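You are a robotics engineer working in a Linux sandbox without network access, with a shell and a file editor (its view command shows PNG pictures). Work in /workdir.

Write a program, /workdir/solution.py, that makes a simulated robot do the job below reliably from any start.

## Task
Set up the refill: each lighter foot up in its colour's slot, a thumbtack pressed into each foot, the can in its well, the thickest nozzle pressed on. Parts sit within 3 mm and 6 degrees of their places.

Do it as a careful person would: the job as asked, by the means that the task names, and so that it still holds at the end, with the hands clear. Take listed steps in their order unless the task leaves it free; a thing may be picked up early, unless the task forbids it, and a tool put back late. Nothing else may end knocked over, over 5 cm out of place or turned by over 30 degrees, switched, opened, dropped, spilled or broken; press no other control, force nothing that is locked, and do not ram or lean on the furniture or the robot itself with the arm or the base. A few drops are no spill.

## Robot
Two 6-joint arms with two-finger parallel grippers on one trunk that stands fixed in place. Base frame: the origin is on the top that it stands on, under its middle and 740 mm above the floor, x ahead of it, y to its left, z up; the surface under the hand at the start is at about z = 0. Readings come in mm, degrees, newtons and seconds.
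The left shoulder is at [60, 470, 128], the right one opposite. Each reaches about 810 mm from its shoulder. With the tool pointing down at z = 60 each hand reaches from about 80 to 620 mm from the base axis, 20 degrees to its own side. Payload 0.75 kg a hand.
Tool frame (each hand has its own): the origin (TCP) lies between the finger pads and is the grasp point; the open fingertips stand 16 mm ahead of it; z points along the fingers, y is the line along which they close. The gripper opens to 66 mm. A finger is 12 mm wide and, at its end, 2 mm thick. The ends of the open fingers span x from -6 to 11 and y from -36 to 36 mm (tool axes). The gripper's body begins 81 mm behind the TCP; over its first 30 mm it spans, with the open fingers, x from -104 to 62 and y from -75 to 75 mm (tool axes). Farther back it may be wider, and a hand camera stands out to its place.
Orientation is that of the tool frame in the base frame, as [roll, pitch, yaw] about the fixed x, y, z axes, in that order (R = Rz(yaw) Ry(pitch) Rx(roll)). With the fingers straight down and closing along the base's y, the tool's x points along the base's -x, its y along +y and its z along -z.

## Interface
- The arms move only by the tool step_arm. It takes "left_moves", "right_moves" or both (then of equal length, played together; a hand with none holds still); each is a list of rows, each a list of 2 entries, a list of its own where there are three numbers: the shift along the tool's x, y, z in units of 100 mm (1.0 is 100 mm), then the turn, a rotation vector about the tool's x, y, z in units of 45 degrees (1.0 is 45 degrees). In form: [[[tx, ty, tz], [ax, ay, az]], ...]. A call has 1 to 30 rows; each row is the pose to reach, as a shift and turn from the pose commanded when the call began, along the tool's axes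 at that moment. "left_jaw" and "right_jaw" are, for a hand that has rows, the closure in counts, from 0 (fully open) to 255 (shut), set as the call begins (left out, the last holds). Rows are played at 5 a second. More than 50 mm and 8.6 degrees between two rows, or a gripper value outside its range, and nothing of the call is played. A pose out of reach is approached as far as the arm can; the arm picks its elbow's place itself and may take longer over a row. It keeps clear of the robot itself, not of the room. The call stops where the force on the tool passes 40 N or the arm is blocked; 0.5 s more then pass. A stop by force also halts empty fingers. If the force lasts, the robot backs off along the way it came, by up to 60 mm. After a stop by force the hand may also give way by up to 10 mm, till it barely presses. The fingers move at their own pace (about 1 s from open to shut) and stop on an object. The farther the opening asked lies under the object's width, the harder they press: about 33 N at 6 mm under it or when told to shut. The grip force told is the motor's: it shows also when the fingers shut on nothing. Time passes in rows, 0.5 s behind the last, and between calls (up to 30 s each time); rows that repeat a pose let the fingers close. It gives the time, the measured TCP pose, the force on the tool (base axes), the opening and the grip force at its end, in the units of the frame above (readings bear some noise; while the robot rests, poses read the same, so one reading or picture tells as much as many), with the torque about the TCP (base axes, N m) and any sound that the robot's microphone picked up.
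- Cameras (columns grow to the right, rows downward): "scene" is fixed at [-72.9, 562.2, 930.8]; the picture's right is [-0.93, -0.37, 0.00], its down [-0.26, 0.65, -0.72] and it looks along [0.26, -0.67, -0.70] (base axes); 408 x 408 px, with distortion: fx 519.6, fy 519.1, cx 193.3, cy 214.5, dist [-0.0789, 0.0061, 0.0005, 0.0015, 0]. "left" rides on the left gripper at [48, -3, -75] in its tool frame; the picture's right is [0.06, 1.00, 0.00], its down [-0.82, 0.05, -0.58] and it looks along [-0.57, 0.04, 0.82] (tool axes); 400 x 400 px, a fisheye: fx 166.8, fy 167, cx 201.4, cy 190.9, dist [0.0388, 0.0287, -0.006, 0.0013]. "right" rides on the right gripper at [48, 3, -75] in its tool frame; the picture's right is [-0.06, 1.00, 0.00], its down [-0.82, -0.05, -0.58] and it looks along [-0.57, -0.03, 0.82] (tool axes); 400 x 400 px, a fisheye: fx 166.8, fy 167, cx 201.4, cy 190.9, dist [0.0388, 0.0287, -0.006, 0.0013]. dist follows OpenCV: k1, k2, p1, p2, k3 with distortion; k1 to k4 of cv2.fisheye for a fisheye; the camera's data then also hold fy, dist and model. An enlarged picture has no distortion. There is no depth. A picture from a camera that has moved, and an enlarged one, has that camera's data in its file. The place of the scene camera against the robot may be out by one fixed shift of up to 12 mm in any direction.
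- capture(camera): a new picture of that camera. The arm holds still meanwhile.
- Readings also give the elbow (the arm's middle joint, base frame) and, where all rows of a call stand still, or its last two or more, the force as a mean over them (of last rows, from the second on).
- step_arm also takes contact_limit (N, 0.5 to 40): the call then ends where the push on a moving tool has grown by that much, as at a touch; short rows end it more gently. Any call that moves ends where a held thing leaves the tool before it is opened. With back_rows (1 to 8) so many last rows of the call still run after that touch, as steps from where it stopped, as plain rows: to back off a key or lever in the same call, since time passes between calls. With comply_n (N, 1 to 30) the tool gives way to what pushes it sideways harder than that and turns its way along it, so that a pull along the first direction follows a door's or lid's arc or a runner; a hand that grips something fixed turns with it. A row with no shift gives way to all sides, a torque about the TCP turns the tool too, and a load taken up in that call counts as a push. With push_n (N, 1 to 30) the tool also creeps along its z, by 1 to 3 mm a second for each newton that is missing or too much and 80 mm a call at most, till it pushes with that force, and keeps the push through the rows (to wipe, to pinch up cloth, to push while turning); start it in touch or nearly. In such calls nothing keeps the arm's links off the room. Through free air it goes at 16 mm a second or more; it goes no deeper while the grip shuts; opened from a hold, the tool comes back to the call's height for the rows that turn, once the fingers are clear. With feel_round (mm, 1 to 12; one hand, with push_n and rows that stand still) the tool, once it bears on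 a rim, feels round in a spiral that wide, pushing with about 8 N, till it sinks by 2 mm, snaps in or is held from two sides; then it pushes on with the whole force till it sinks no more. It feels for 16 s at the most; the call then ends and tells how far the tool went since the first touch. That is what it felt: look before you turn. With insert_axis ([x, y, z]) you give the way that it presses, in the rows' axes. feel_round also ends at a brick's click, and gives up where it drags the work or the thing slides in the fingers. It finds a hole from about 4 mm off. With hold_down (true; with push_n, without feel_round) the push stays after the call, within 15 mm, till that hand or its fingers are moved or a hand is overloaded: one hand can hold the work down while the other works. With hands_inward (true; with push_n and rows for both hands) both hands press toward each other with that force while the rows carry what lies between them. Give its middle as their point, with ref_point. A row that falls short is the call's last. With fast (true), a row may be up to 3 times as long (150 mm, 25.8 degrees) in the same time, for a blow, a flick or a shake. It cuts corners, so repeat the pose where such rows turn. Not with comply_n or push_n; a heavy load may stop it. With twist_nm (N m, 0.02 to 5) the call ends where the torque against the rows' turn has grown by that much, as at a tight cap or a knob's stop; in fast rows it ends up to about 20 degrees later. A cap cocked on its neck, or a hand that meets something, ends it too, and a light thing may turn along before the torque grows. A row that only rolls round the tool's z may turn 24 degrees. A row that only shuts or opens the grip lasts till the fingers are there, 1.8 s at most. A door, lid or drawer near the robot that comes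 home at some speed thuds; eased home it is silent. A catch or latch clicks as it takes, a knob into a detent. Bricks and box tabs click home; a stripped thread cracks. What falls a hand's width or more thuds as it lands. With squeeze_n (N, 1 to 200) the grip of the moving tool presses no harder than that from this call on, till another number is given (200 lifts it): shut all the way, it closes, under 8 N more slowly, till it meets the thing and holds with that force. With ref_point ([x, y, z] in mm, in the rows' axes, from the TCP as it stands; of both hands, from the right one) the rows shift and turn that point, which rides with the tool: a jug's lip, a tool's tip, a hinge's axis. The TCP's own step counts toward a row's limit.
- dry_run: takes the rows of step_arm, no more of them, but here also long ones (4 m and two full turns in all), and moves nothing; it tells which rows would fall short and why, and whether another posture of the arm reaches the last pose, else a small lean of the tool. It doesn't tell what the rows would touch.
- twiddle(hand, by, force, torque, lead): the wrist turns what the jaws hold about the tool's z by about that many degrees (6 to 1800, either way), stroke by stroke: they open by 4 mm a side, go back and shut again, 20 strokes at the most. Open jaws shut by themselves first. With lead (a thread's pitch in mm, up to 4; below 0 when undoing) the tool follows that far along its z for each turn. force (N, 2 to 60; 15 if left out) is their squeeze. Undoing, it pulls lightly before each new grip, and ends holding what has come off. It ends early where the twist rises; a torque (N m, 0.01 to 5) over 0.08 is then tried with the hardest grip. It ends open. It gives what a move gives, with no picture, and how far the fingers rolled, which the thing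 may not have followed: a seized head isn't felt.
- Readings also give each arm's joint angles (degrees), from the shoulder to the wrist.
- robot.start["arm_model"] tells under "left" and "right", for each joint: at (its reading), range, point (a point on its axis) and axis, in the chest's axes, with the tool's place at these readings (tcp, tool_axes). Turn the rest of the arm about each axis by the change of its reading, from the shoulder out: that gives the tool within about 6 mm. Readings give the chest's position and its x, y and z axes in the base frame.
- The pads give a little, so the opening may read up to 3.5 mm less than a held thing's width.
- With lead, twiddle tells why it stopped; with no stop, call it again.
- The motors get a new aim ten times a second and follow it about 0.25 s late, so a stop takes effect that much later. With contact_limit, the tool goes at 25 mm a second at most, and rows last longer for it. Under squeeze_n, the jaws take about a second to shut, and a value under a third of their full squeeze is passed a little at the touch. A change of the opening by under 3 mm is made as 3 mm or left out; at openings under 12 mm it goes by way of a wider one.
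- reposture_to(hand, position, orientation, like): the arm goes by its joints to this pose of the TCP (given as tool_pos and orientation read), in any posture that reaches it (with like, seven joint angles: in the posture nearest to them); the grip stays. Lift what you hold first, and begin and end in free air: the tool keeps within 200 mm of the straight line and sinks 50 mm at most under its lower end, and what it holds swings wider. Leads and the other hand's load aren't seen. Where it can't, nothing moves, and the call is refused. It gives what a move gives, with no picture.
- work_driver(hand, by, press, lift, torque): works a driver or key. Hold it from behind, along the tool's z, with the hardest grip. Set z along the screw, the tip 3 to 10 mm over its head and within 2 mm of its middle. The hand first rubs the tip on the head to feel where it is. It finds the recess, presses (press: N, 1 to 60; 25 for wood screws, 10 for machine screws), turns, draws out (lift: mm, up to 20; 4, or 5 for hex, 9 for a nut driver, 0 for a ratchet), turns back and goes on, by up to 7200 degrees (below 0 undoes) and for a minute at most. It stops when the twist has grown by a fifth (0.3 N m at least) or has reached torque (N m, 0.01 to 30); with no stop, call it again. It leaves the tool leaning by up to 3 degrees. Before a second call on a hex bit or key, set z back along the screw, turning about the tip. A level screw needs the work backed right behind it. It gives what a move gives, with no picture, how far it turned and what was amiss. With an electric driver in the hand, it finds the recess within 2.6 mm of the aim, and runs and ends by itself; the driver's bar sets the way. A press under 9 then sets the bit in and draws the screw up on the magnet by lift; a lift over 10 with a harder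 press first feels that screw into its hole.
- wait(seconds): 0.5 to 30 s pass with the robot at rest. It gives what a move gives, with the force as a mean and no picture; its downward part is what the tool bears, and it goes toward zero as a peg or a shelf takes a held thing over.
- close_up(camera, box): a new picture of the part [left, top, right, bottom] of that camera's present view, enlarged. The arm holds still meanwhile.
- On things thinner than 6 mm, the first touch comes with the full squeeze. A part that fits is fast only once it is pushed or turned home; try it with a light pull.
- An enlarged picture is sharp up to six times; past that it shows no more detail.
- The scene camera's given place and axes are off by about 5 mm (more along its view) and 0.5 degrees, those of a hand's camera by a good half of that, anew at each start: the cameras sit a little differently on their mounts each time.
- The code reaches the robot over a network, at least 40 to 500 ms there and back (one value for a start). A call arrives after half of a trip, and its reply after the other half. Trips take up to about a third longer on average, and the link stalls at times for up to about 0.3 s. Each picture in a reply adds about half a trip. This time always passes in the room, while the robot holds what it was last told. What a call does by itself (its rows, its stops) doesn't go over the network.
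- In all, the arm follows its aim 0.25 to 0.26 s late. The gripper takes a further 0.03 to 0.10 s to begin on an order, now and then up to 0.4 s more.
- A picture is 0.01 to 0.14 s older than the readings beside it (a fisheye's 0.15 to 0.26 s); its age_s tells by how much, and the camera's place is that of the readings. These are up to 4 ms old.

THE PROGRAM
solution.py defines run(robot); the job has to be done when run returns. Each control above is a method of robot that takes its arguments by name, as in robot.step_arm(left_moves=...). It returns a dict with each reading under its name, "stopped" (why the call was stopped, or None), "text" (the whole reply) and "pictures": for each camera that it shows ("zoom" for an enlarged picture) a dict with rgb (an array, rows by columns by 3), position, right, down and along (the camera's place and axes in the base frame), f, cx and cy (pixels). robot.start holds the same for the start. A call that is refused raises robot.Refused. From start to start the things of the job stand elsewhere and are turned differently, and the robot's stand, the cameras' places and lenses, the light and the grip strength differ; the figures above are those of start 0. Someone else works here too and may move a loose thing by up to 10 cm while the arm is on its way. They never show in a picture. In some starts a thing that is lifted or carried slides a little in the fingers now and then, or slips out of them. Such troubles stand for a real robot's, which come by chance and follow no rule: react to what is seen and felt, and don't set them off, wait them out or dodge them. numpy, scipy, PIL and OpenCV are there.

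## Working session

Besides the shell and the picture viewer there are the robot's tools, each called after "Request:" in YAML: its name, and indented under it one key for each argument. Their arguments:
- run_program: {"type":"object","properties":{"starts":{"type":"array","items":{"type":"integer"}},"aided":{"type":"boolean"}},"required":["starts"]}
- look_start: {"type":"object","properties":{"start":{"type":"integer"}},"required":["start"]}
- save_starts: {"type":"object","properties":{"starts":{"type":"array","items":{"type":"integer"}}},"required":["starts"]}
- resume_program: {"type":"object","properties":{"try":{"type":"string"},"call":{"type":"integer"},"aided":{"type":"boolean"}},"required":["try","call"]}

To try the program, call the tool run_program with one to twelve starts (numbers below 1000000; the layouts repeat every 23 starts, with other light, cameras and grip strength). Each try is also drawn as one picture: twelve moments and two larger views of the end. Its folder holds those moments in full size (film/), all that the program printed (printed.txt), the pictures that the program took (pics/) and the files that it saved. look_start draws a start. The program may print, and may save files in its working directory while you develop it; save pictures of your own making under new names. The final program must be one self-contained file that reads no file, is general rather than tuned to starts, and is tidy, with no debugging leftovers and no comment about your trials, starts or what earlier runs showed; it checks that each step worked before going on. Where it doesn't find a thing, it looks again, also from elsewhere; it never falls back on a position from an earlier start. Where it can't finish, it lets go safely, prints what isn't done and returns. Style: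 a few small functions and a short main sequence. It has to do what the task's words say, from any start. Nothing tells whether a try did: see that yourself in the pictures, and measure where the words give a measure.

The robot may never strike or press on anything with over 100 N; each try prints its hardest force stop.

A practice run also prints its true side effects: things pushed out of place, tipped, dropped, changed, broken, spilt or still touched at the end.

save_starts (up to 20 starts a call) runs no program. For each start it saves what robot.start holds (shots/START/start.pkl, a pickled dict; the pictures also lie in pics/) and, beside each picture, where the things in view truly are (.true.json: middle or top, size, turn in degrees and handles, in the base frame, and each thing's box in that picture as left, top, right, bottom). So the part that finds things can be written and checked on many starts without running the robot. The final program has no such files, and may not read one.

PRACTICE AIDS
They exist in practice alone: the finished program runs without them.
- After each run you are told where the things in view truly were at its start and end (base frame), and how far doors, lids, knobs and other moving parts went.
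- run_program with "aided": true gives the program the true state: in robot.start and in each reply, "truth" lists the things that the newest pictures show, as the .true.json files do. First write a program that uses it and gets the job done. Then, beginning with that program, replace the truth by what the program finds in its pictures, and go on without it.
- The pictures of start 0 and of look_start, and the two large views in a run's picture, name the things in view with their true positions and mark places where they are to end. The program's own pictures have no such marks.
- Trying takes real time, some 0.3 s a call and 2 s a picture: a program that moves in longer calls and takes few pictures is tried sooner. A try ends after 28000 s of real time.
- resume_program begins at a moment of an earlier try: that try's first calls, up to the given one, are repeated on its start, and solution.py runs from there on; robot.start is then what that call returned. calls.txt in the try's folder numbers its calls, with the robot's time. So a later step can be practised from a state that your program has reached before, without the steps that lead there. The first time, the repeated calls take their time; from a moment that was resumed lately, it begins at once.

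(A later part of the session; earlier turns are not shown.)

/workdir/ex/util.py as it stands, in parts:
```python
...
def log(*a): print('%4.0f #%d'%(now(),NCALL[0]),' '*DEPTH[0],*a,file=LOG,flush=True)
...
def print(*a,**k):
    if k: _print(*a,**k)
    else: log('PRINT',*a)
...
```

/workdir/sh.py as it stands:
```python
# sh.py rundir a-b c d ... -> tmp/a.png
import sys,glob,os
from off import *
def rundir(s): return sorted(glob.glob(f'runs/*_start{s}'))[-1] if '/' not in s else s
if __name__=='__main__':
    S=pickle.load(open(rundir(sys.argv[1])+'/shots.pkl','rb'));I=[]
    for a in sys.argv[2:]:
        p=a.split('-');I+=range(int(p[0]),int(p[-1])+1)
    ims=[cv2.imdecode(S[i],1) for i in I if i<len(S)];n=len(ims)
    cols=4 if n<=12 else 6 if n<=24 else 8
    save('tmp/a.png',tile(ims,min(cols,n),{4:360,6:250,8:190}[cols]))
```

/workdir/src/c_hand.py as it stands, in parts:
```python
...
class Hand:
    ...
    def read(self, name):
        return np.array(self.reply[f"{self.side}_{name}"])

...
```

```bash
cd /workdir && sed -n '176,338p' runs/049_start83/log.txt | sed 's/  */ /g; s/\[ /[/g; s/-0\. /0 /g; s/-0\.\]/0]/g; s/\. / /g; s/\.\]/]/g' | cut -c1-250
```

```text
1242 #601 install tack purple lighter
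1242 #601 make_way blue can
1259 #608 spot@44 ['[41.3 -179.2 4.4] down42 0.93']
1259 #609 pick tack purple lighter <right open24>
1277 #615 refit@45 thumbta [41.1 -177.9 4.4] down43 0.93 moved [-0.1 1.2 0 ] dz0.0
1277 #615 spot@46 ['[41.1 -177.9 4.4] down43 0.93']
1312 #624 close_in 6 [0.5 -0.9 -0.3] [-0.1 0 -0.1]
1317 #628 push 3.3:3(-0.3,-0.5) 2.7:4(-0.6,-0.6) 0.0:3(-0.7,-1.0) -0.6:6 lat [-0.4 -1 ] F [-3.3 -2.2 6.1] w 23.5
1332 #631 close_in 3 [0.3 -0.2 1 ] [0.1 -0.1 -0.2]
1336 #634 push 2.1:3(-0.8,0.2) 1.1:2(-1.4,0.5) -0.0:6(-1.4,0.5) lat [-1.4 0.5] F [-4.4 -0.7 5.6] w 23.6
1338 #635 grip 5.8/33N/3
1340 #636 = None [30 -188 13] head43 lean40 roll180 w5.8
1340 #636 insert tack purple lighter
1369 #648 refit@47 lighter [5.9 -9.6 86.4] tilt[0 0] yaw2 0.93 moved [-0.2 0 -2.7] dz-1.9
1369 #650 refit@49 thumbta [3.8 -9.3 108.8] tilt[-4.9 1 ] yaw0 0.87 moved [1.4 0.3 -2 ] dz-0.6
1411 #659 close_in 9 [-0.2 -0.3 -1.2] [-0.1 0.2 0.4]
1411 #661 refit@51 thumbta [6.3 -9.6 100 ] tilt[-0.9 -0.4] yaw-0 0.86 moved [0.1 -0.2 -0.6] dz1.1
1422 #669 push 9.4:3(-0.6,-0.3) 6.9:3(-0.8,0.1) 6.0:4(-0.9,-0.0) 5.5:5 4.7:6 4.3:8 4.0:8 3.5:10 lat [0.1 0.9] F [-0.6 1.4 9.7] w 6.0
1422 #669 entered tack purple lighter 3.45
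1422 #671 refit@53 thumbta [3.3 -8.4 94.1] tilt[-35.9 0.2] yaw1 0.84 moved [-3.2 0.1 3.1] dz-0.6
1422 #671 = False 
1436 #681 refit@55 lighter [9.2 -6.7 96.8] tilt[-0.1 -0.3] yaw0 0.85 moved [3 2.9 7.7] dz-1.2
1436 #683 refit@57 thumbta [7.6 -8.6 122.3] tilt[-1.8 -1.8] yaw-0 0.87 moved [-0.2 0 0.7] dz0.0
1449 #686 ** right snap [1.2 -5.1 135 ] [-0.2 1.1 22.5]
1478 #692 close_in 9 [0.4 -2.8 -4.8] [-0.3 0.4 -0.5]
1478 #694 refit@59 thumbta [4.7 -4 116.7] tilt[-3.6 -0.3] yaw0 0.86 moved [-4.1 0 2.5] dz1.0
1480 #695 ** right stopped in row 1 (right hand): the force on the tool passed its limit at 40 N (the readings are from after the stop); None [-0.1 -4.1 133.8] [-1.3 -0.9 1.7]
1480 #695 !! the right arm was stopped: stopped in row 1 (right hand): the force on the tool passed its limit at 40 N (the readings are from after the stop); the commanded pose is now the measured one
1480 #695 PRINT Trouble: the right arm was stopped: stopped in row 1 (right hand): the force on the tool passed its limit at 40 N (the readings are from after the stop); the commanded pose is now the measured one.
1493 #700 spare_place tack purple lighter <right open24>
1493 #702 = [-18 -160 4.5] down-0 
1506 #705 SHORT right [-4.4 -2.2 -13.4 -5.2 1.6 -3.1] [40.7 -29.1 137.8 -33.6 41.7 -121.1] [-34 -160 160] head0 lean40 roll180 [4.1 3.4 -0.2]
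1518 #713 push 8.3:5(-1.0,1.7) 6.7:4(0.3,0.8) 4.8:4(0.5,0.2) 4.0:5 4.0:6 3.3:14 lat [1.5 0.7] F [-3.9 -2.3 13.9] w 6.0
1525 #718 install tack purple lighter
1525 #718 make_way blue can
1534 #724 spot@61 ['[-14.5 -160.1 4.5] down1 0.95']
1534 #725 pick tack purple lighter <right open24>
1540 #729 refit@62 thumbta [-12.9 -159.9 4.4] down1 0.92 moved [1.6 0.2 0 ] dz0.0
1540 #729 spot@63 ['[-12.9 -159.9 4.4] down1 0.92']
1576 #738 close_in 6 [0.4 -0.4 0.1] [0.1 0.2 -0.3]
1581 #742 push 2.7:1(-1.0,-0.2) 0.7:2(-1.2,-0.4) -0.5:4(-1.0,-0.2) -0.6:10 lat [-0.7 0.3] F [-7.8 -4.2 10.5] w 23.6
1587 #746 grip 7.6/33N/2
1588 #747 = None [-28 -160 13] head1 lean40 roll180 w7.6
1588 #747 insert tack purple lighter
1619 #759 refit@64 lighter [3.6 -8.5 106.8] tilt[-0.1 0 ] yaw0 0.93 moved [-2.6 1.1 17.7] dz0.1
1619 #761 refit@66 thumbta [-0.2 -8.8 113.1] tilt[26.6 -2.3] yaw1 0.88 moved [-5.1 0.1 0.5] dz0.8
1619 #761 !! the green thumbtack on the purple lighter doesn't sit well in the hand
1619 #761 PRINT Trouble: the green thumbtack on the purple lighter doesn't sit well in the hand.
1634 #766 spare_place tack purple lighter <right open24>
1634 #768 = [-80 -178 4.5] down90 
1656 #780 push 8.2:3(-0.8,0.3) 5.2:3(-1.2,0.6) 4.7:2(-1.6,0.7) 2.6:2 0.8:3 -0.4:4 -0.5:20 lat [-0.4 0.9] F [-8.3 -4.4 19.9] w 7.6
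1662 #784 install tack purple lighter
1662 #784 make_way blue can
1672 #790 spot@68 ['[-79.9 -176.1 4.5] down90 0.95']
1672 #791 pick tack purple lighter <right open24>
1678 #795 refit@69 thumbta [-80.4 -173.4 4.5] down90 0.92 moved [-0.4 2.6 0 ] dz0.0
1678 #795 spot@70 ['[-80.4 -173.4 4.5] down90 0.92']
1705 #803 close_in 5 [0.1 0.2 0.4] [0.1 0 -0.2]
1710 #807 push 3.0:3(0.3,-0.3) 1.7:2(-0.3,-0.3) -0.0:3(-0.9,-0.3) -0.3:18 lat [-0.8 -0.4] F [-6.3 -5.6 18.4] w 24.3
1719 #810 grip 14.8/33N/2
1721 #811 = None [-80 -189 13] head90 lean40 roll180 w5.7
1721 #811 insert tack purple lighter
1748 #823 refit@71 lighter [10.3 -9.7 109.6] tilt[-0.3 0 ] yaw-2 0.59 moved [4.1 -0.1 20.5] dz-0.7
1748 #825 refit@73 thumbta [9.9 -1.5 118 ] tilt[-22.5 -1.4] yaw1 0.82 moved [3.9 0.4 -1.7] dz-0.8
1792 #834 close_in 9 [0.6 -0.3 0.5] [0 0.1 -0.5]
1792 #836 refit@75 thumbta [3.7 -9.1 123.2] tilt[10.1 0.3] yaw0 0.81 moved [-5.9 0.4 1.7] dz-0.2
1804 #839 close_in 3 [0.2 -0.2 0.2] [-0.2 -0.1 0 ]
1804 #841 refit@77 thumbta [9.7 -9.5 121.7] tilt[13.4 -3.3] yaw1 0.84 moved [-0.4 0 -0.1] dz-0.6
1837 #848 close_in 7 [0.5 -0.1 0.5] [0.2 -0.1 0.1]
1837 #850 refit@79 thumbta [10.5 -9.5 120.8] tilt[-6 1.2] yaw-0 0.82 moved [0.7 0.1 -0.7] dz-0.7
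1850 #853 close_in 3 [0.2 -0.3 0.6] [0.2 -0.1 -0.1]
1856 #858 push 8.6:2(-0.9,-0.1) 7.9:5(-0.6,0.6) 7.9:6(-0.3,0.9) 7.7:8 7.9:9 lat [1.7 1.2] F [1.1 2.8 9.3] w 5.7
1859 #861 push 7.7:11(2.1,1.0) 7.1:13(2.2,0.8) 7.0:13(1.8,0.6) lat [1.8 0.6] F [1.6 3.1 13.3] w 5.7
1859 #861 entered tack purple lighter 7.03
1859 #861 = False 
1871 #871 refit@81 lighter [5.2 -7.2 103.9] tilt[0 -0.1] yaw0 0.46 moved [-1 2.5 14.8] dz0.6
1871 #871 !! the purple lighter isn't in its place
1871 #871 PRINT Trouble: the purple lighter isn't in its place.
1885 #876 spare_place tack purple lighter <right open24>
1885 #878 = [-218 -60 4.5] down0 
1899 #881 SHORT right [0.3 -1.7 -5.9 -5.8 0.1 -3.4] [104.5 -22.9 128.1 -40.6 83.8 -69 ] [-234 -60 190] head-0 lean40 roll180 [0.2 5.6 0.4]
1908 #887 push 8.4:5(0.5,-1.2) 6.2:4(0.6,-0.8) 4.8:6(0.7,-1.7) 3.9:12 lat [0.9 -1.8] F [-1.4 -4.7 11.7] w 5.7
1914 #891 install purple lighter
1914 #891 make_way blue can
1914 #891 inspect purple lighter
1951 #906 refit@83 lighter [6.5 -9.8 72.6] tilt[0 0] yaw-0 0.00 moved [0.3 -0.2 -16.5] dz0.6
1962 #914 refit@85 lighter [5.3 -10 89.1] tilt[0 0] yaw0 0.00 moved [-0.9 -0.4 0 ] dz-0.0
1973 #922 refit@87 lighter [7.3 -8.8 90.7] tilt[0 0] yaw-0 0.00 moved [1.2 0.8 1.6] dz-0.0
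1973 #922 !! the purple lighter isn't in its place
1973 #922 PRINT Trouble: the purple lighter isn't in its place.
1977 #924 install purple lighter
1977 #924 make_way blue can
1994 #932 spot@89 []
1994 #932 survey 0 0 0 0
2106 #994 spot@90 ['[-176 24.6 127.3] tilt[0 0] yaw0 0.98']
2111 #998 refit@91 can [-176.5 23.8 127.3] tilt[0 0] yaw0 0.92 moved [-0.5 -0.8 0 ] dz0.0
2111 #998 = None 
 purple lighter: [-214 -61.1 6.9] down-5
 green thumbtack on the purple lighter: [-214.6 -60.9 4.4] down-8 | [-228.9 152.3 4.4] down14 | [-176 189.1 4.4] down-44
 green thumbtack on the yellow lighter: [-228.9 152.3 4.4] down14 | [-176 189.1 4.4] down-44
 green thumbtack on the red lighter: [-176 189.1 4.4] down-44
 blue can: [-176.5 23.8 127.3] tilt[0 0] yaw0
 black nozzle on the blue can: [-129.2 -73.3 3.8] down-91
2123 #1002 spot@92 ['[-214.6 -61.3 6.9] down-5 0.97']
2123 #1003 pick purple lighter <right open40>
2140 #1009 refit@93 lighter [-213.6 -60.9 6.9] down-5 0.96 moved [1 0.4 0 ] dz0.0
2140 #1009 spot@94 ['[-143.7 -67.5 6.9] down174 0.96']
2156 #1014 close_in 2 [-0.1 0.4 -0.2] [-0.1 -0.2 0.2]
2161 #1018 push 4.1:4(0.1,-0.5) 2.7:2(-0.5,-0.6) 0.9:4(-0.6,-0.7) 0.4:13 lat [-0.8 -0.5] F [-2.9 -6.6 13 ] w 40.3
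2165 #1021 grip 23.9/33N/4
2167 #1022 = None [-205 -62 14] head-5 lean40 roll180 w23.9
2167 #1022 insert purple lighter
2180 #1025 SHORT right [2.8 0.2 -5.6 -4.2 -0.2 -4.7] [61.1 -5.8 116.7 -54.3 51.1 87.8] [-1 -10 190] head0 lean50 roll0 [-1.7 -2.3 0.2]
2197 #1034 refit@95 lighter [7.4 -10.4 130.5] tilt[0.5 -0.6] yaw0 0.95 moved [-0.2 -0.4 0.6] dz-1.0
2204 #1036 close_in 2 [0.3 -0.5 -1.2] [-0.1 0.2 0.1]
2204 #1038 refit@97 lighter [5.2 -9.7 120.7] tilt[-0.4 0.1] yaw-0 0.95 moved [-0.1 0 -0.6] dz-1.4
2209 #1041 push 29.4:4(-1.0,0.4) 24.3:4(-1.1,0.4) 23.0:10(-0.5,0.7) lat [-0.5 0.7] F [-3.4 -4.1 9.5] w 23.9
2214 #1042 ** right stopped in row 5 (right hand): it sank and bears again, or is held from two sides; None [-0.6 -8.9 77.8] [-1.6 -1 2.6]
2214 #1042 feel [-1.6 -1 2.6]
2218 #1046 push -0.1:2(-0.0,0.7) -0.2:6(-0.1,0.7) -0.2:7(-0.1,0.8) -0.1:9 lat [-0.1 0.8] F [-4.9 -2.3 8.8] w 23.9
2218 #1046 entered purple lighter -0.15
2218 #1046 = True 
2225 #1050 inspect purple lighter
2241 #1060 refit@99 lighter [6.1 -10.3 90.3] tilt[0 0] yaw-2 0.84 moved [0.1 -0.3 3.4] dz2.4
2241 #1060 = True 
2241 #1060 settle purple lighter
2276 #1072 close_in 3 [0.2 0.1 0.5] [-0.1 0.2 0.1]
2279 #1073 grip 13.6/33N/2
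2281 #1075 push 0.5:4(-0.2,-0.1) 0.5:8(-0.1,0.0) lat [-0.1 0 ] F [-0.4 -0.5 7.9] w 13.6
2287 #1079 inspect purple lighter
2313 #1091 refit@101 lighter [6.2 -10 90.9] tilt[0 0] yaw-1 0.84 moved [0.1 0.3 1.8] dz2.3
2313 #1091 = True 
2317 #1093 install tack purple lighter
2317 #1093 make_way blue can
2335 #1101 spot@103 []
2344 #1106 spot@104 []
2362 #1112 spot@105 []
2362 #1112 survey 0 0 0 0
2487 #1177 spot@106 ['[-175.8 24.6 127.3] tilt[0 0] yaw0 0.97']
2493 #1181 refit@107 can [-176.6 23.9 127.3] tilt[0 0] yaw0 0.91 moved [-0.7 -0.7 0 ] dz0.0
2493 #1181 = None 
 green thumbtack on the purple lighter: [-229.1 152.8 4.4] down13 | [-175.8 188.5 4.4] down-44
 green thumbtack on the yellow lighter: [-175.8 188.5 4.4] down-44
 green thumbtack on the red lighter: 
 blue can: [-176.6 23.9 127.3] tilt[0 0] yaw0
 black nozzle on the blue can: [-164.3 7.7 3.8] down105
2503 #1185 spot@108 ['[-229.4 151.4 4.4] down12 0.94']
2503 #1185 clear_away tack purple lighter
2510 #1187 easiest_grasp tack purple lighter
2510 #1189 = <right open24> 3.57 
2510 #1189 pick tack purple lighter <right open24>
2520 #1193 refit@109 thumbta [-229 152 4.5] down12 0.96 moved [0.4 0.5 0 ] dz0.0
2520 #1193 spot@110 ['[-229 152 4.5] down12 0.96']
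2537 #1199 close_in 3 [-0.6 -0.2 -0.8] [-0.3 0.2 -0.2]
2543 #1204 push 5.1:2(0.6,0.3) 3.5:2(0.6,-0.8) 1.7:3(0.1,-1.5) 0.1:5 0.1:8 lat [0.3 -1.3] F [-1 -3.4 8.1] w 24.0
2547 #1206 grip 7.8/33N/6
2549 #1207 = None [-230 152 17] head-168 lean8 roll180 w7.8
2549 #1207 spare_place tack purple lighter <right open24>
2549 #1209 = [-158 -100 4.5] down0 
2572 #1220 push 6.3:4(-0.1,0.6) 5.9:4(-0.2,0.6) 3.8:3(-0.1,-0.3) 2.6:3 0.9:4 -0.3:3 -0.8:9 lat [0.5 -0.4] F [1.2 1.1 9 ] w 7.8
2585 #1229 spot@111 ['[-158 -100.5 4.4] down-3 0.93']
2585 #1230 pick tack purple lighter <right open24>
2600 #1234 TRAVEL FAILED right [-126 -102 91] head180 lean12 roll180 now [-227 -96 48] head-2 lean39 roll180 [102.9 -7 146.5 -44 63.5 -46.6] goal [-224 -94 48] head-3 lean40 roll180 cap
```

```bash
cd /workdir && python sh.py 83 51-67
```

```text
(no output)
```

View /workdir/tmp/a.png

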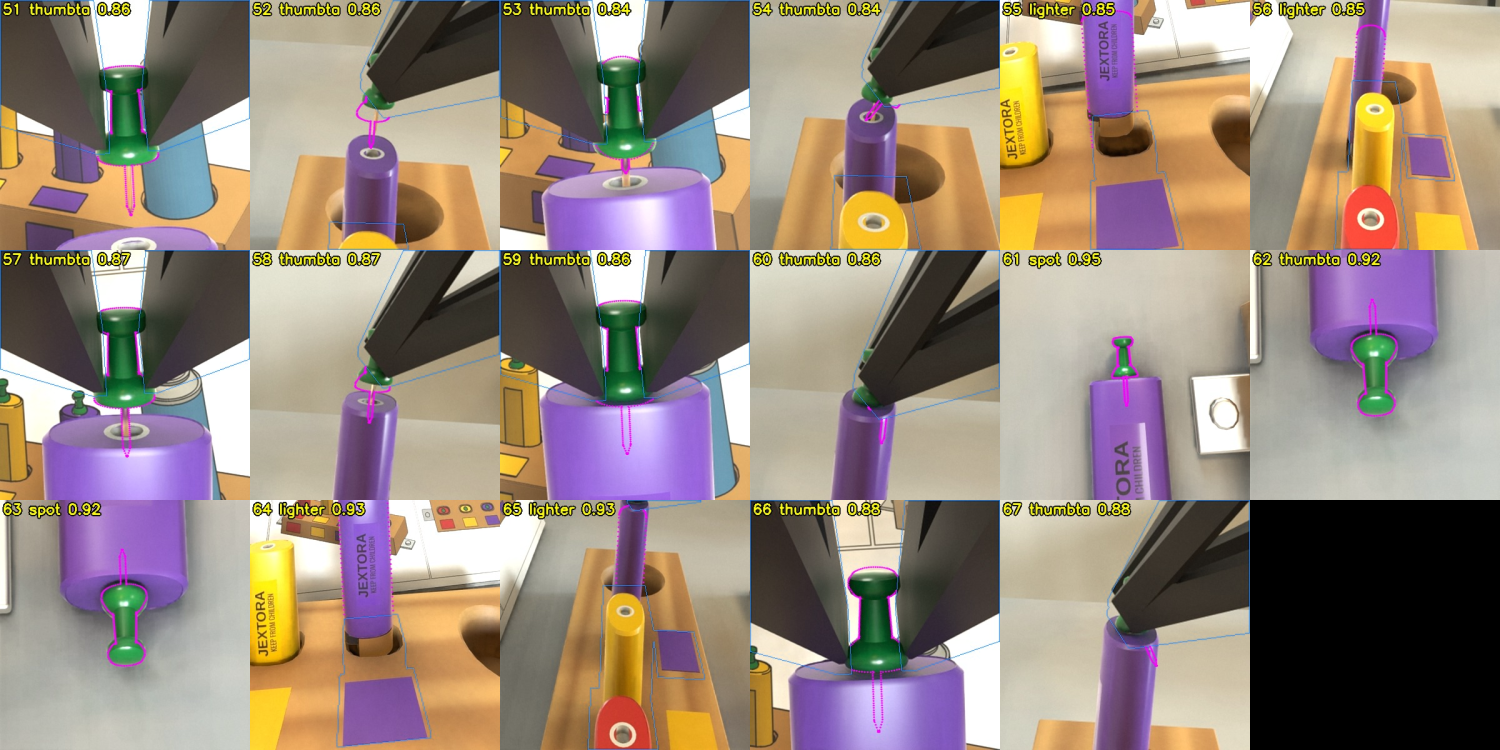

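```bash
cd /workdir && cat src/e_shape.py src/g_find.py
```

```text
# ---------------------------------------------------------------- shapes, and fitting them to pictures
# A shape is a list of convex pieces. A part's z points up once it is in its place.

def turned(*pieces, flat=1.0):
    """A solid of revolution from pieces of (height, radius), flattened along x."""
    angles = np.linspace(0, 2 * np.pi, 32, endpoint=False)
    return [np.concatenate([np.c_[flat * r * np.cos(angles), r * np.sin(angles), np.full(32, z)] for z, r in piece])
            for piece in pieces]


def block(low, high):
    return np.array(list(itertools.product(*zip(low, high))), float)


LIGHTER = turned([(0, 12.0), (-1, 12.4), (-70, 12.4)], flat=0.555)
TACK = turned([(0, 4.45), (0.8, 4.45), (2.3, 3.6), (3.7, 2.3)], [(3.7, 2.3), (9.8, 2)],
              [(9.8, 2), (10.4, 3), (11.4, 3.65), (12.1, 3.65), (12.9, 3.2), (13.1, 1.5)])
PIN = turned([(0, 0.55), (-7.6, 0.55), (-9, 0.05)])
NOZZLE = turned([(0, 3.7), (0.6, 3.8), (3.2, 3.65), (4.6, 2.65)], [(4.6, 2.65), (10.8, 2.55), (13, 1.7)])
CAN = turned([(-125.3, 19.3), (-12.6, 19.3)])
CAN_TOP = turned([(-12.6, 19.6), (-9.5, 19.6)], [(-9.5, 17.5), (-2.3, 12.5)], [(-2.3, 13.55), (0, 13.55)],
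                 [(0, 1.4), (12.1, 1.4)])
ON_TABLE = (10, 10, 0, 0, 0, 30)  # the spread of a thing that can only slide and turn on its support


def silhouette(view, frame, shape, bare=()):
    """Pairs of points close together on the shape's outline, as far as the view shows it beside the bare pieces."""
    def hull_of(piece):
        return piece[cv2.convexHull(view.pixels(carry(frame, piece)).astype(np.float32), returnPoints=False)[:, 0]]
    pairs = np.concatenate([polygon_edges(hull, np.ptp(hull, axis=0).max() / 30) for hull in map(hull_of, shape)])
    inner = cv2.erode(view.painted([carry(frame, piece) for piece in shape]).astype(np.uint8), np.ones((5, 5))) > 0
    return view.shown(frame, pairs, inner | view.painted([carry(frame, piece) for piece in bare], 1))


def outline_distances(mask):
    """How far each pixel lies outside the mask's outline; below zero inside."""
    outside, inside = (cv2.distanceTransform(side.astype(np.uint8), cv2.DIST_L2, 5) for side in (~mask, mask))
    return outside.clip(0, 400) - inside.clip(0, 400)


def fit_masks(views, masks, kind, frame, spread):
    """Moves the outline of the kind's coloured part onto the masks' outlines."""
    fields = dict(zip(views, map(outline_distances, masks)))

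    def match(view, at, _):
        return (silhouette(view, at, kind.shape, kind.bare)[:, 0],
                lambda pixels: map_coordinates(fields[view], pixels.T[::-1], float, 1, "nearest") / 8)
    return fit_pose(views, frame, spread, match, (15, 6, 2.2, 1.1))[0]


def dark_outline(view, kind, frame):
    """The share of the kind's outline along which the view is darker inside than outside."""
    ends = view.pixels(carry(frame, silhouette(view, frame, kind.shape)))
    across = normals_of(ends) * max(1.5, 0.7 / view.scale)
    outside, inside = (view.sample(ends[:, 0] + side * across).mean(-1) + 1 for side in (1, -1))
    return np.sum(outside > 1.25 * inside) / max(len(ends), 20)


def agreement(views, masks, kind, frame):
    """How well the kind's coloured part in this frame agrees with the masks (0 to 1).
    Highlights leave gaps in the black nozzle's mask, so its outline counts as well."""
    shared, joint = 0, 1
    pieces, bare = ([carry(frame, piece) for piece in shape] for shape in (kind.shape, kind.bare))
    for view, mask in zip(views, masks):
        inside, near, shown = view.painted(pieces), view.painted(pieces, 12), ~(view.hidden() | view.painted(bare))
        shared += np.sum(inside & mask & shown)
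        joint += np.sum((inside | mask & near) & shown)
    outline = np.mean([dark_outline(view, kind, frame) for view in views]) if kind is NOZZLES else 0
    return max(shared / joint, (shared / joint + outline) / 2)


def fit_silhouette(views, kind, frame, spread, reaches):
    """Moves the kind's outline onto the edges in the views."""
    return fit_edges(views, frame, spread, lambda view, at: silhouette(view, at, kind.shape + kind.bare), reaches)[0]


def find_pin(views, masks, kind, frame):
    """Fits a held thumbtack to the first view, tipped in several ways, and slides it along that view's ray
    till its pin lies on a thin streak in the second."""
    (front, side), fits = views, []
    for tip in (0, -17, 17, -32, 32):
        tipped = frame @ pose(6.5 * UP, tip * Y) @ pose(-6.5 * UP)
        guess = fit_masks([front], masks, kind, tipped, (1.5, 1, 1.5, 1.5, 1.5, 0))
        ray = guess[:3, 3] - front.camera[:3, 3]
        shifts = np.arange(-6, 6, 0.15)[:, None] * ray / length(ray)
        pins = carry(guess, np.linspace(-7.5, -3, 14)[:, None] * UP) + shifts[:, None]
        left, middle, right = (side.sample(side.pixels(pins + across * side.camera[:3, 0])) for across in (-1, 0, 1))
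        contrast = np.sqrt(((middle - left) * (middle - right)).sum(-1).clip(0))
        streak = gaussian_filter1d(np.percentile(contrast, 35, axis=1), 2)
        guess = moved(guess, shifts[np.argmax(streak)] * (streak.max() > 8))
        fits.append((agreement(views, masks, kind, guess) + min(streak.max(), 25) / 300 - 0.03 * (tip != 0), guess))
    return max(fits, key=lambda fit: fit[0])[1]


def mask_of(view, colour):
    """Where the view shows the colour, without specks and without the holes that highlights and labels leave."""
    if colour == "black":
        value = cv2.GaussianBlur((view.rgb / view.grey).max(2), (0, 0), 0.8)
        around = cv2.morphologyEx(value, cv2.MORPH_CLOSE, np.ones((max(21, int(10 / view.scale) | 1),) * 2))
        mask = value < np.clip(0.45 * around, 0.24, 0.45)
    else:
        mask = cv2.morphologyEx(coloured(view, colour).astype(np.uint8), cv2.MORPH_CLOSE, np.ones((3, 3))) > 0
    mask = cv2.morphologyEx((mask & ~view.hidden()).astype(np.uint8), cv2.MORPH_OPEN, np.ones((3, 3)))
    if colour == "blue" and mask.any():
        cv2.fillConvexPoly(mask, cv2.convexHull(cv2.findNonZero(mask)), 1)
    return binary_fill_holes(mask)


def lying(place, heading, dip=0):
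    """A part on its side, with its lower end toward the heading and raised by dip."""
    return pose(place, heading * UP) @ pose(turn=-(90 + dip) * Y) @ pose(turn=180 * UP)


def can_edges(view, frame):
    """The rims and the stem of the can's top, as far as they face this view."""
    front = bearing(carry(inverse(frame), view.camera[:3, 3]))
    rims = []
    for radius, z, span in ((19.6, -9.5, 90), (17.5, -9.5, 90), (19.6, -12.6, 55), (13.55, 0, 175),
                            (10.9, 0, 175), (13.55, -2.3, 55), (4.85, 0, 100), (1.4, 12.1, 160)):
        angles = np.radians(front + np.linspace(-span, span, 8 + int(radius * span / 90)))[:, None] + [0, 0.01]
        rims.append(np.stack([radius * np.cos(angles), radius * np.sin(angles), np.full(angles.shape, z)], -1))
    sides = [carry(pose(turn=front * UP), polygon_edges([(0, y, 1.7), (0, y, 10.7)], 1.2, False)) for y in (1.4, -1.4)]
    return view.shown(frame, np.concatenate(rims + sides))


def fit_can(views, frame, spread):
    """Searches round the frame for the can's top, each view at its own best height.
    Gives its pose and the share of its rims that is on an edge."""
    shifts = np.stack(np.meshgrid(*(np.arange(-2 * reach, 2 * reach + 0.5) for reach in spread[:3]), indexing="ij"), -1)
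    strengths = [edge_strength(view, carry(frame, can_edges(view, frame)) + shifts[..., None, None, :])
                 - 0.02 * length(shifts) for view in views]
    best = np.unravel_index(np.argmax(sum(strength.max(2) for strength in strengths)), shifts.shape[:2])
    found = [shifts[best][np.argmax(strength[best])] for strength in strengths]
    views[-1].camera = moved(views[-1].camera, found[0] - found[-1])
    return fit_edges(views, moved(frame, found[0]), (*spread[:3], 0, 0, 0), can_edges, (5, 3, 2, 2))[::2]


# ---------------------------------------------------------------- the parts, and finding them in a picture

class Kind(NamedTuple):
    name: str
    shape: list  # its coloured part
    bare: list  # its other pieces
    ends: tuple  # lowest and highest z of all of it
    half: tuple  # half its size along x and y
    rest: tuple  # lying: the height of its origin, and how far its lower end is raised (degrees)
    metal: tuple  # the z range of its metal end
    leans: tuple  # how far the tool leans to pick it up standing, the best first
    grip: float  # the z at which it is gripped
    widths: tuple  # what the opening may read when it is held
    entry: float  # how deep it goes into its place
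    leeway: float  # how exactly it has to be aimed
    swivel: float  # how far it may turn in the fingers
    near: float  # the distance for a close look


LIGHTERS = Kind("lighter", LIGHTER, [], ends=(-81, 0), half=(6.9, 12.4), rest=(6.9, 0), metal=(-80, -72),
                leans=(), grip=-16, widths=(20, 28), entry=30, leeway=0.9, swivel=12, near=190)
TACKS = Kind("thumbtack", TACK, PIN, ends=(-9, 13.1), half=(4.5, 4.5), rest=(4.45, 4), metal=(),
             leans=(), grip=7.5, widths=(2.5, 23.1), entry=9, leeway=0.6, swivel=12, near=150)
NOZZLES = Kind("nozzle", NOZZLE, [], ends=(0, 13), half=(3.8, 3.8), rest=(3.8, 11), metal=(),
               leans=(0, 15, 30, 42), grip=10.5, widths=(2, 14), entry=6, leeway=0.4, swivel=0.2, near=150)
CANS = Kind("can", CAN, CAN_TOP, ends=(-127.3, 12.1), half=(19.6, 19.6), rest=(19.6, 0), metal=(-5, 10),
            leans=(0, 20), grip=-26, widths=(34, 42), entry=30, leeway=0.8, swivel=12, near=260)


class Part:
    """A part that belongs at a place in the frame of its base: another part, or else the rack."""

    def __init__(self, kind, colour, place, base=None):
        self.kind, self.colour, self.place, self.base = kind, colour, place, base
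        self.frame, self.hints, self.laid_at = None, [], []  # where it is, where it may be, where it has been laid
        self.seated, self.done, self.tries = False, False, 0

    @property
    def name(self):
        return f"{self.colour} {self.kind.name}" + (f" on the {self.base.name}" if self.base else "")

    def goal(self):
        return pose(carry(self.base.frame, self.place) if self.base else self.place)

    def middle(self, frame=None):
        return carry(self.frame if frame is None else frame, np.mean(self.kind.ends) * UP)

    def centre(self, frame):
        """The middle of its coloured part."""
        heights = np.vstack(self.kind.shape)[:, 2]
        return carry(frame, (heights.min() + heights.max()) / 2 * UP)

    def level(self, frame):
        """The height of what it rests on."""
        if standing(frame):
            return frame[2, 3] + self.kind.ends[0]
        return carry(frame, np.vstack(self.kind.shape))[:, 2].min()

    def box(self, frame=None, grow=0):
        half, (low, high) = np.add(self.kind.half, grow), self.kind.ends
        return Box((*-half, low - grow), (*half, high + grow), self.frame if frame is None else frame, 0.5 * half[0])


def standing(frame):
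    return frame[2, 2] > 0.7


def level_under(view, pixel):
    """The height of the surface that the view shows at the pixel."""
    if in_well(view.on_level(pixel, RACK_TOP)):
        return RACK_FLOOR
    for box in (*RACK, BRACKETS):
        top = box.corners[:, 2].max()
        if box.distance(view.on_level(pixel, top + 4) - 5 * UP) < 0:
            return top
    return 0


def metal_end(view, kind, frame):
    """How busy the picture is where the part's metal end would be."""
    grid = np.array([(kind.half[0] * np.sign(frame[2, 0]) / 2, y, z)
                     for y in np.linspace(-0.8, 0.8, 12) * kind.half[1] for z in np.linspace(*kind.metal, 6)])
    return length(np.diff(view.sample(view.pixels(carry(frame, grid))).reshape(12, 6, 3), axis=0)).mean()


def fit_patch(view, mask, kind, frame, spread=ON_TABLE):
    frame = fit_masks([view], [mask], kind, frame, spread)
    return frame, agreement([view], [mask], kind, frame)


def fit_outline(view, mask, kind, pixels):
    """The pose in which a part of that kind best explains a patch of the mask, with its score."""
    level, (height, dip) = level_under(view, pixels.mean(0)), kind.rest
    outline = view.on_level(pixels, level + height)
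    centre, along = outline.mean(0), np.linalg.svd(outline - outline.mean(0), full_matrices=False)[2][0]
    middle = np.mean([extreme(np.vstack(kind.shape)[:, 2]) for extreme in (min, max)])
    guesses = [lying(centre, bearing(way), dip) @ pose(-middle * UP) for way in (along, -along)]
    fits = [fit_patch(view, mask, kind, moved(guess, (level + height - guess[2, 3]) * UP)) for guess in guesses]
    fits = [max(fits, key=lambda fit: metal_end(view, kind, fit[0]) if kind.metal else fit[1])]
    if kind.leans or kind is TACKS:  # it may stand; a thumbtack on its head
        turn, above = (180, kind.ends[1] - middle) if kind is TACKS else (0, middle - kind.ends[0])
        guess = pose(view.on_level(pixels.mean(0), level + above), turn * X) @ pose(-middle * UP)
        fits.append(fit_patch(view, mask, kind, guess, (above, above, 0, 0, 0, 0)))
    return max(fits, key=lambda fit: fit[1])


def spot(view, part):
    """Poses, each with its score, in which the view may show the part."""
    kind, mask = part.kind, mask_of(view, part.colour)
    if kind is CANS:
        return [fit_outline(view, mask, kind, np.argwhere(mask)[:, ::-1])] if mask.sum() > 200 else []
    area = np.ptp(np.vstack(kind.shape)[:, 2]) * 2 * kind.half[1]
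    outlines = blobs(view, mask, kind.half[0], 0.15 * area, 2.5 * area)
    return [fit_outline(view, mask, kind, view.pixels(outline)) for outline in outlines]


def leaflet_box(frame, half_width):
    """The leaflet, which leans back from its lower edge at the frame."""
    return Box((0, -half_width, 0), (120, half_width, 300), frame @ pose(turn=27 * Y))


def find_leaflet(views):
    """The leaflet's lower edge is the long straight step from the table up to its brighter paper."""
    xs, ys = np.arange(45, 260, 2.0), np.arange(-420, 360, 10.0)
    points = np.stack(np.meshgrid(xs, ys, [0], indexing="ij"), -1)[:, :, 0]
    total, count = np.zeros((2, *points.shape[:2]))
    for view in views:
        hidden = view.painted(view.covers, 10).astype(np.uint8)
        seen = view.holds(points, 6) & (cv2.remap(hidden, view.pixels(points).astype(np.float32), None, 0) == 0)
        far, near = (view.sample(view.pixels(points + 3 * side * X)).mean(-1) + 1 for side in (1, -1))
        total += seen * np.clip(np.log(far / near), -0.3, 0.3)
        count += seen
    steps, edges = total / np.maximum(count, 1), []
    for x, turn in itertools.product(xs, range(-25, 26)):
        line = x - ys * np.tan(np.radians(turn))
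        sums = np.convolve(map_coordinates(steps, [(line - xs[0]) / 2, range(len(ys))], order=1), np.ones(42), "same")
        edges.append((sums.max(), line[sums.argmax()], ys[sums.argmax()] - 5, turn))
    strength, x, y, turn = max(edges)
    return leaflet_box(pose((x - 2, y, 0), turn * UP), 222) if strength > 4 else None


def find_clutter(views, known):
    """Boxes round the wooden things that don't belong to the job."""
    boxes = []
    for view in views:
        mask = mask_of(view, "wood") & ~view.painted([box.corners for box in known], 6)
        for outline in blobs(view, mask, 12, 2100, 20000):
            middle, size, turn = cv2.minAreaRect(outline[:, :2].astype(np.float32))
            half = np.divide(size, 2)
            boxes.append(Box((*-half, -20), (*half, 38), pose((*middle, 0), turn * UP)))
    return boxes
```

```bash
cd /workdir && cat > an30.py <<'E'
import glob,re
rows=[]
for f in sorted(glob.glob('runs/04[0-9]_start*/log.txt')):
    L=open(f).read().split('\n')
    for i,l in enumerate(L):
        m=re.search(r'entered (tack|black)\D*(-?[\d.]+)',l)
        if m:
            r=re.search(r'refit@(\d+) \S+ \[(.*?)\] (tilt\[.*?\]|down\S+).* ([\d.]+) moved \[(.*?)\]',L[i+1])
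            res=L[i+2 if r else i+1].split('=')[-1].strip()
            rows.append((f[5:-8],m[1],float(m[2]),r and r[1],r and re.sub(' +',' ',r[3]),r and r[4],r and re.sub(' +',' ',r[5]),res))
print(len(rows))
for r in rows:
    t=[float(x) for x in r[4][5:-1].split()] if r[4] and r[4][0]=='t' else [99]
    if r[-1]!='True' or max(map(abs,t))>12: print(*r)
import numpy as np
print(np.percentile([r[2] for r in rows if r[1]=='tack' and r[-1]=='True'],[0,5,50,95,100]))
E
python an30.py; cat src/b_view.py | sed -n 1,150p
```

```text
131
044_start27 tack 3.87 101 tilt[14.9 -1.3] 0.80 -4.8 0.2 0.6 True
044_start27 black 5.71 None None None None False
044_start27 black 5.34 None None None None False
044_start55 tack 4.73 80 tilt[17.3 -1.1] 0.86 -4.1 -0.2 -0.  True
044_start55 black 5.42 None None None None False
044_start55 black 5.09 None None None None False
044_start55 black 5.46 None None None None False
044_start57 black 5.66 None None None None False
044_start57 black 5.72 None None None None False
044_start58 black 4.22 None None None None False
044_start59 black 5.69 None None None None False
044_start59 black 5.33 None None None None False
044_start6 black 5.01 None None None None False
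044_start6 black 4.56 None None None None False
044_start60 tack 4.5 71 tilt[25.5 -1.5] 0.84 -3.1 0.1 0.  True
044_start61 black 5.1 None None None None False
044_start62 black 5.47 None None None None False
044_start63 black 4.89 None None None None False
045_start20 tack 4.01 81 tilt[16. -0.] 0.88 -4.9 0.1 0.5 True
045_start20 black 5.12 None None None None False
045_start20 black 5.16 None None None None False
045_start20 black 5.58 None None None None False
045_start20 black 5.61 None None None None False
045_start20 black 5.32 None None None None False
045_start22 black 4.69 None None None None False
045_start44 tack 3.64 71 tilt[23.3 -2.2] 0.83 -4. -0. 0.6 True
045_start44 tack 4.02 89 tilt[18. -2.7] 0.86 -4.4 0.3 0.4 True
045_start45 black 5.1 None None None None False
045_start47 tack 4.91 79 tilt[-12.9 0. ] 0.89 -0.3 0.1 1.3 True
045_start49 tack 4.22 103 tilt[18. -1.3] 0.84 -4.1 0.1 0.6 True
045_start50 tack 4.89 93 tilt[-15.6 -1. ] 0.84 -0.8 0.2 0.6 True
045_start50 black 5.45 None None None None False
045_start50 black 5.5 None None None None False
045_start51 tack 4.27 79 tilt[-14.4 -0.5] 0.84 -0.4 0.2 0.7 True
045_start51 black 7.03 None None None None False
045_start51 black 6.37 None None None None False
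049_start54 tack 5.0 72 tilt[-14.9 -1.1] 0.79 -1.7 0.2 -0.  True
049_start54 tack 4.03 109 tilt[15.3 -1.1] 0.87 -2.6 0.3 0.4 True
049_start83 tack 3.45 53 tilt[-35.9 0.2] 0.84 -3.2 0.1 3.1 False
049_start83 tack 7.03 None None None None False
[3.46  3.703 4.36  4.961 5.4  ]


# ---------------------------------------------------------------- pictures

class View:
    """An enlarged picture and the pose of its camera."""

    def __init__(self, picture, camera):
        self.rgb, self.camera, self.covers = picture["rgb"], camera, []  # covers: convex things to be disregarded
        self.lens = np.array([[picture["f"], 0, picture["cx"]], [0, picture["f"], picture["cy"]], [0, 0, 1]])

    def pixels(self, points, camera=None):
        seen = carry(inverse(self.camera if camera is None else camera), points) @ self.lens.T
        return seen[..., :2] / np.maximum(seen[..., 2:], 1)

    def rays(self, pixels):
        ways = np.insert(np.asarray(pixels, float), 2, 1, -1) @ inverse(self.lens).T @ self.camera[:3, :3].T
        return ways / length(ways)[..., None]

    def on_level(self, pixels, z):
        ways, eye = self.rays(pixels), self.camera[:3, 3]
        return eye + ways * (z - eye[2]) / np.minimum(ways[..., 2:], -1e-3)

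    def holds(self, points, margin=2):
        return (np.abs(self.pixels(points) - len(self.rgb) / 2) < len(self.rgb) / 2 - margin).all(-1)

    def in_front(self, piece):
        """So much of a convex piece as is well in front of the camera."""
        def far(points):
            return carry(inverse(self.camera), points)[:, 2] > 20
        return piece if far(piece).all() else skin([piece])[far(skin([piece]))]

    def painted(self, pieces, grow=0):
        image = np.zeros(self.rgb.shape[:2], np.uint8)
        for piece in filter(len, map(self.in_front, pieces)):
            cv2.fillConvexPoly(image, cv2.convexHull((self.pixels(piece) * 16).astype(np.int32)), 1, shift=4)
        return cv2.dilate(image, np.ones((2 * grow + 1,) * 2)) > 0

    def hidden(self):
        return self.painted(self.covers, 3)

    def shown(self, frame, pairs, hidden=False):
        """Those pairs of points of the frame that are in the picture and not hidden."""
        pairs = pairs[self.holds(carry(frame, pairs[:, 0]), 4)]
        column, row = self.pixels(carry(frame, pairs[:, 0])).round().astype(int).T
        return pairs[~(self.hidden() | hidden)[row, column]]

    def sample(self, pixels):
        return np.stack([map_coordinates(plane, [pixels[..., 1], pixels[..., 0]], float, order=1, mode="nearest")
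                         for plane in self.rgb.transpose(2, 0, 1)], -1)


def nearest_edges(view, pixels, normals, reach):
    """The strongest step of colour within reach of each pixel, along its normal."""
    steps = np.arange(-reach - 2, reach + 2.1, 0.5)
    colours = view.sample(pixels[:, None] + normals[:, None] * steps[:, None])
    slope = length(gaussian_filter1d(colours, 1.5, axis=1, order=1))
    best = np.argmax((slope * np.exp(-0.5 * (steps / reach) ** 2))[:, 4:-4], 1) + 4
    before, peak, after = (slope[np.arange(len(best)), best + k] for k in (-1, 0, 1))
    offset = steps[best] + 0.25 * np.clip((before - after) / (before - 2 * peak + after - 1e-9), -1, 1)
    return pixels + normals * offset[:, None], peak > 2


def softened(misses, slack):
    """Misses as they count in a fit: those far beyond the slack count for little."""
    return slack * np.sign(misses) * np.sqrt(np.log1p((misses / slack) ** 2))


def fit_pose(views, frame, spread, match, reaches):
    """Moves the frame, by about the spread at most, onto what the views show. match(view, frame, reach) gives points
    and a function that tells how far their pixels are off. Of two cameras, the first may shift along its line of sight
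    and the second up or down, till they agree. Gives the pose, its covariance and the share of points on their mark."""
    gives = [views[0].camera[:3, 2], UP] if len(views) == 2 else [np.zeros(3)]
    values, spread = np.zeros(8), np.maximum([*spread, 0, 0], 1e-3)

    def placed(v, index):
        return moved(frame, v[:3] - v[6 + index] * gives[index], v[3:6])
    for reach in reaches:
        spread[6:] = 2 if reach < reaches[0] else 1e-3
        matches = [match(view, placed(values, index), reach) for index, view in enumerate(views)]

        def misses(v):
            return np.concatenate([off(views[index].pixels(carry(placed(v, index), points)))
                                   for index, (points, off) in enumerate(matches)])

        def costs(step):
            return np.r_[softened(misses(values + step * spread), reach / 6), values / spread + step]
        fit = least_squares(costs, 0 * values, ftol=1e-4, max_nfev=15)
        values = values + fit.x * spread
    hits, doubt = np.abs(misses(values)) < 0.7, inverse(fit.jac.T @ fit.jac) * np.outer(spread, spread)
    for view, give, shift in zip(views, gives, values[6:]):
        view.camera = moved(view.camera, shift * give)
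    return moved(frame, values[:3], values[3:6]), doubt[:6, :6], hits.sum() / max(len(hits), 1)


def normals_of(ends):
    normals = (ends[..., 1, :] - ends[..., 0, :])[..., ::-1] * [1, -1]
    return normals / length(normals)[..., None]


def fit_edges(views, frame, spread, outlines, reaches):
    """Moves outlines(view, frame), pairs of points close together on a thing's edges, onto the pictures' edges."""
    def match(view, at, reach):
        pairs = outlines(view, at)
        ends = view.pixels(carry(at, pairs))
        normals = normals_of(ends)
        edges, clear = nearest_edges(view, ends[:, 0], normals, reach)
        clear &= view.holds(carry(at, pairs[:, 0]), reach + 2)
        return pairs[:, 0], lambda pixels: np.where(clear, ((pixels - edges) * normals).sum(1), 1)
    return fit_pose(views, frame, spread, match, reaches)


def edge_strength(view, pairs):
    """The mean step of colour across the pairs of points."""
    ends = view.pixels(pairs)
    across = normals_of(ends) * max(1.5, 0.5 / view.scale)
    steps = length(view.sample(ends[..., 0, :] + across) - view.sample(ends[..., 0, :] - across))
    return np.minimum(steps, 40).sum(-1) / max(steps.shape[-1], 1)


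def polygon_edges(corners, step, closed=True):
    corners = np.array(corners, float)
    pairs = []
    for start, end in zip(corners, np.roll(corners, -1, 0)[:None if closed else -1]):
        count = max(2, int(length(end - start) / step))
        shares = (np.arange(count)[:, None, None] + [[0.5], [0.51]]) / count
        pairs.append(start + shares * (end - start))
    return np.concatenate(pairs)


def rectangle(x, y, z, dx, dy):
    return [(x + a * dx / 2, y + b * dy / 2, z) for a, b in ((-1, -1), (1, -1), (1, 1), (-1, 1))]


# Hue range (degrees) and least saturation, once the table is made grey.
HUES = {"red": (335, 375, 0.5), "yellow": (38, 62, 0.5), "purple": (245, 305, 0.3),
        "blue": (185, 230, 0.3), "green": (80, 175, 0.25), "wood": (12, 39, 0.3)}


def coloured(view, name):
    hue, saturation, value = cv2.split(cv2.cvtColor((view.rgb / view.grey).astype(np.float32), cv2.COLOR_RGB2HSV))
    low, high, least = HUES[name]
    return ((hue - low) % 360 < high - low) & (saturation > least) & (value > 0.03)


def blobs(view, mask, z, least, most):
    """Outlines, laid on the level z, of the mask's whole patches with an area (mm²) in the range."""
    contours = cv2.findContours(mask.astype(np.uint8), cv2.RETR_EXTERNAL, cv2.CHAIN_APPROX_NONE)[0]
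    outlines = [view.on_level(c[:, 0], z) for c in contours if len(c) > 8 and 0 < c.min() and c.max() < len(mask) - 1]
    return [o for o in outlines if least < cv2.contourArea(o[:, :2].astype(np.float32)) < most]
```

```bash
cd /workdir && sed -i "s#runs/04\[0-9\]_start\*#runs/0[0-3][0-9]_start*#" an30.py && python an30.py | grep -v "black.*None" | head -50; grep -l "def entered" runs/*/solution.py | head -1; cat sh.py; grep -n "def " an2[0-8].py | head -30
```

```text
0
runs/044_start27/solution.py
# sh.py rundir a-b c d ... -> tmp/a.png
import sys,glob,os
from off import *
def rundir(s): return sorted(glob.glob(f'runs/*_start{s}'))[-1] if '/' not in s else s
if __name__=='__main__':
    S=pickle.load(open(rundir(sys.argv[1])+'/shots.pkl','rb'));I=[]
    for a in sys.argv[2:]:
        p=a.split('-');I+=range(int(p[0]),int(p[-1])+1)
    ims=[cv2.imdecode(S[i],1) for i in I if i<len(S)];n=len(ims)
    cols=4 if n<=12 else 6 if n<=24 else 8
    save('tmp/a.png',tile(ims,min(cols,n),{4:360,6:250,8:190}[cols]))
an21.py:12:def why(part,frame,grasp,obstacles,least):
an24.py:4:def contrast(v,kind,F):
an25.py:3:def mk(D):
an26.py:3:def mk(D): return [mkview(dict(d)) for d in D]
an28.py:2:def load(p,n):
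an28.py:5:def mk(M,D):
an28.py:9:def part(M,k,c): return M.Part({x.name:x for x in (M.LIGHTERS,M.TACKS,M.NOZZLES,M.CANS)}[k],c,(0,0,0))Traceback (most recent call last):
  File "/workdir/an30.py", line 16, in <module>
    print(np.percentile([r[2] for r in rows if r[1]=='tack' and r[-1]=='True'],[0,5,50,95,100]))
          ~~~~~~~~~~~~~^^^^^^^^^^^^^^^^^^^^^^^^^^^^^^^^^^^^^^^^^^^^^^^^^^^^^^^^^^^^^^^^^^^^^^^^
    return _quantile_unchecked(
        a, q, axis, out, overwrite_input, method, keepdims, weights)
    return _ureduce(a,
                    func=_quantile_ureduce_func,
    ...<5 lines>...
                    overwrite_input=overwrite_input,
                    method=method)
    r = func(a, **kwargs)
    result = _quantile(arr,
                       quantiles=q,
    ...<2 lines>...
                       out=out,
                       weights=wgt)
    slices_having_nans = np.isnan(arr[-1, ...])
                                  ~~~^^^^^^^^^
IndexError: index -1 is out of bounds for axis 0 with size 0
```

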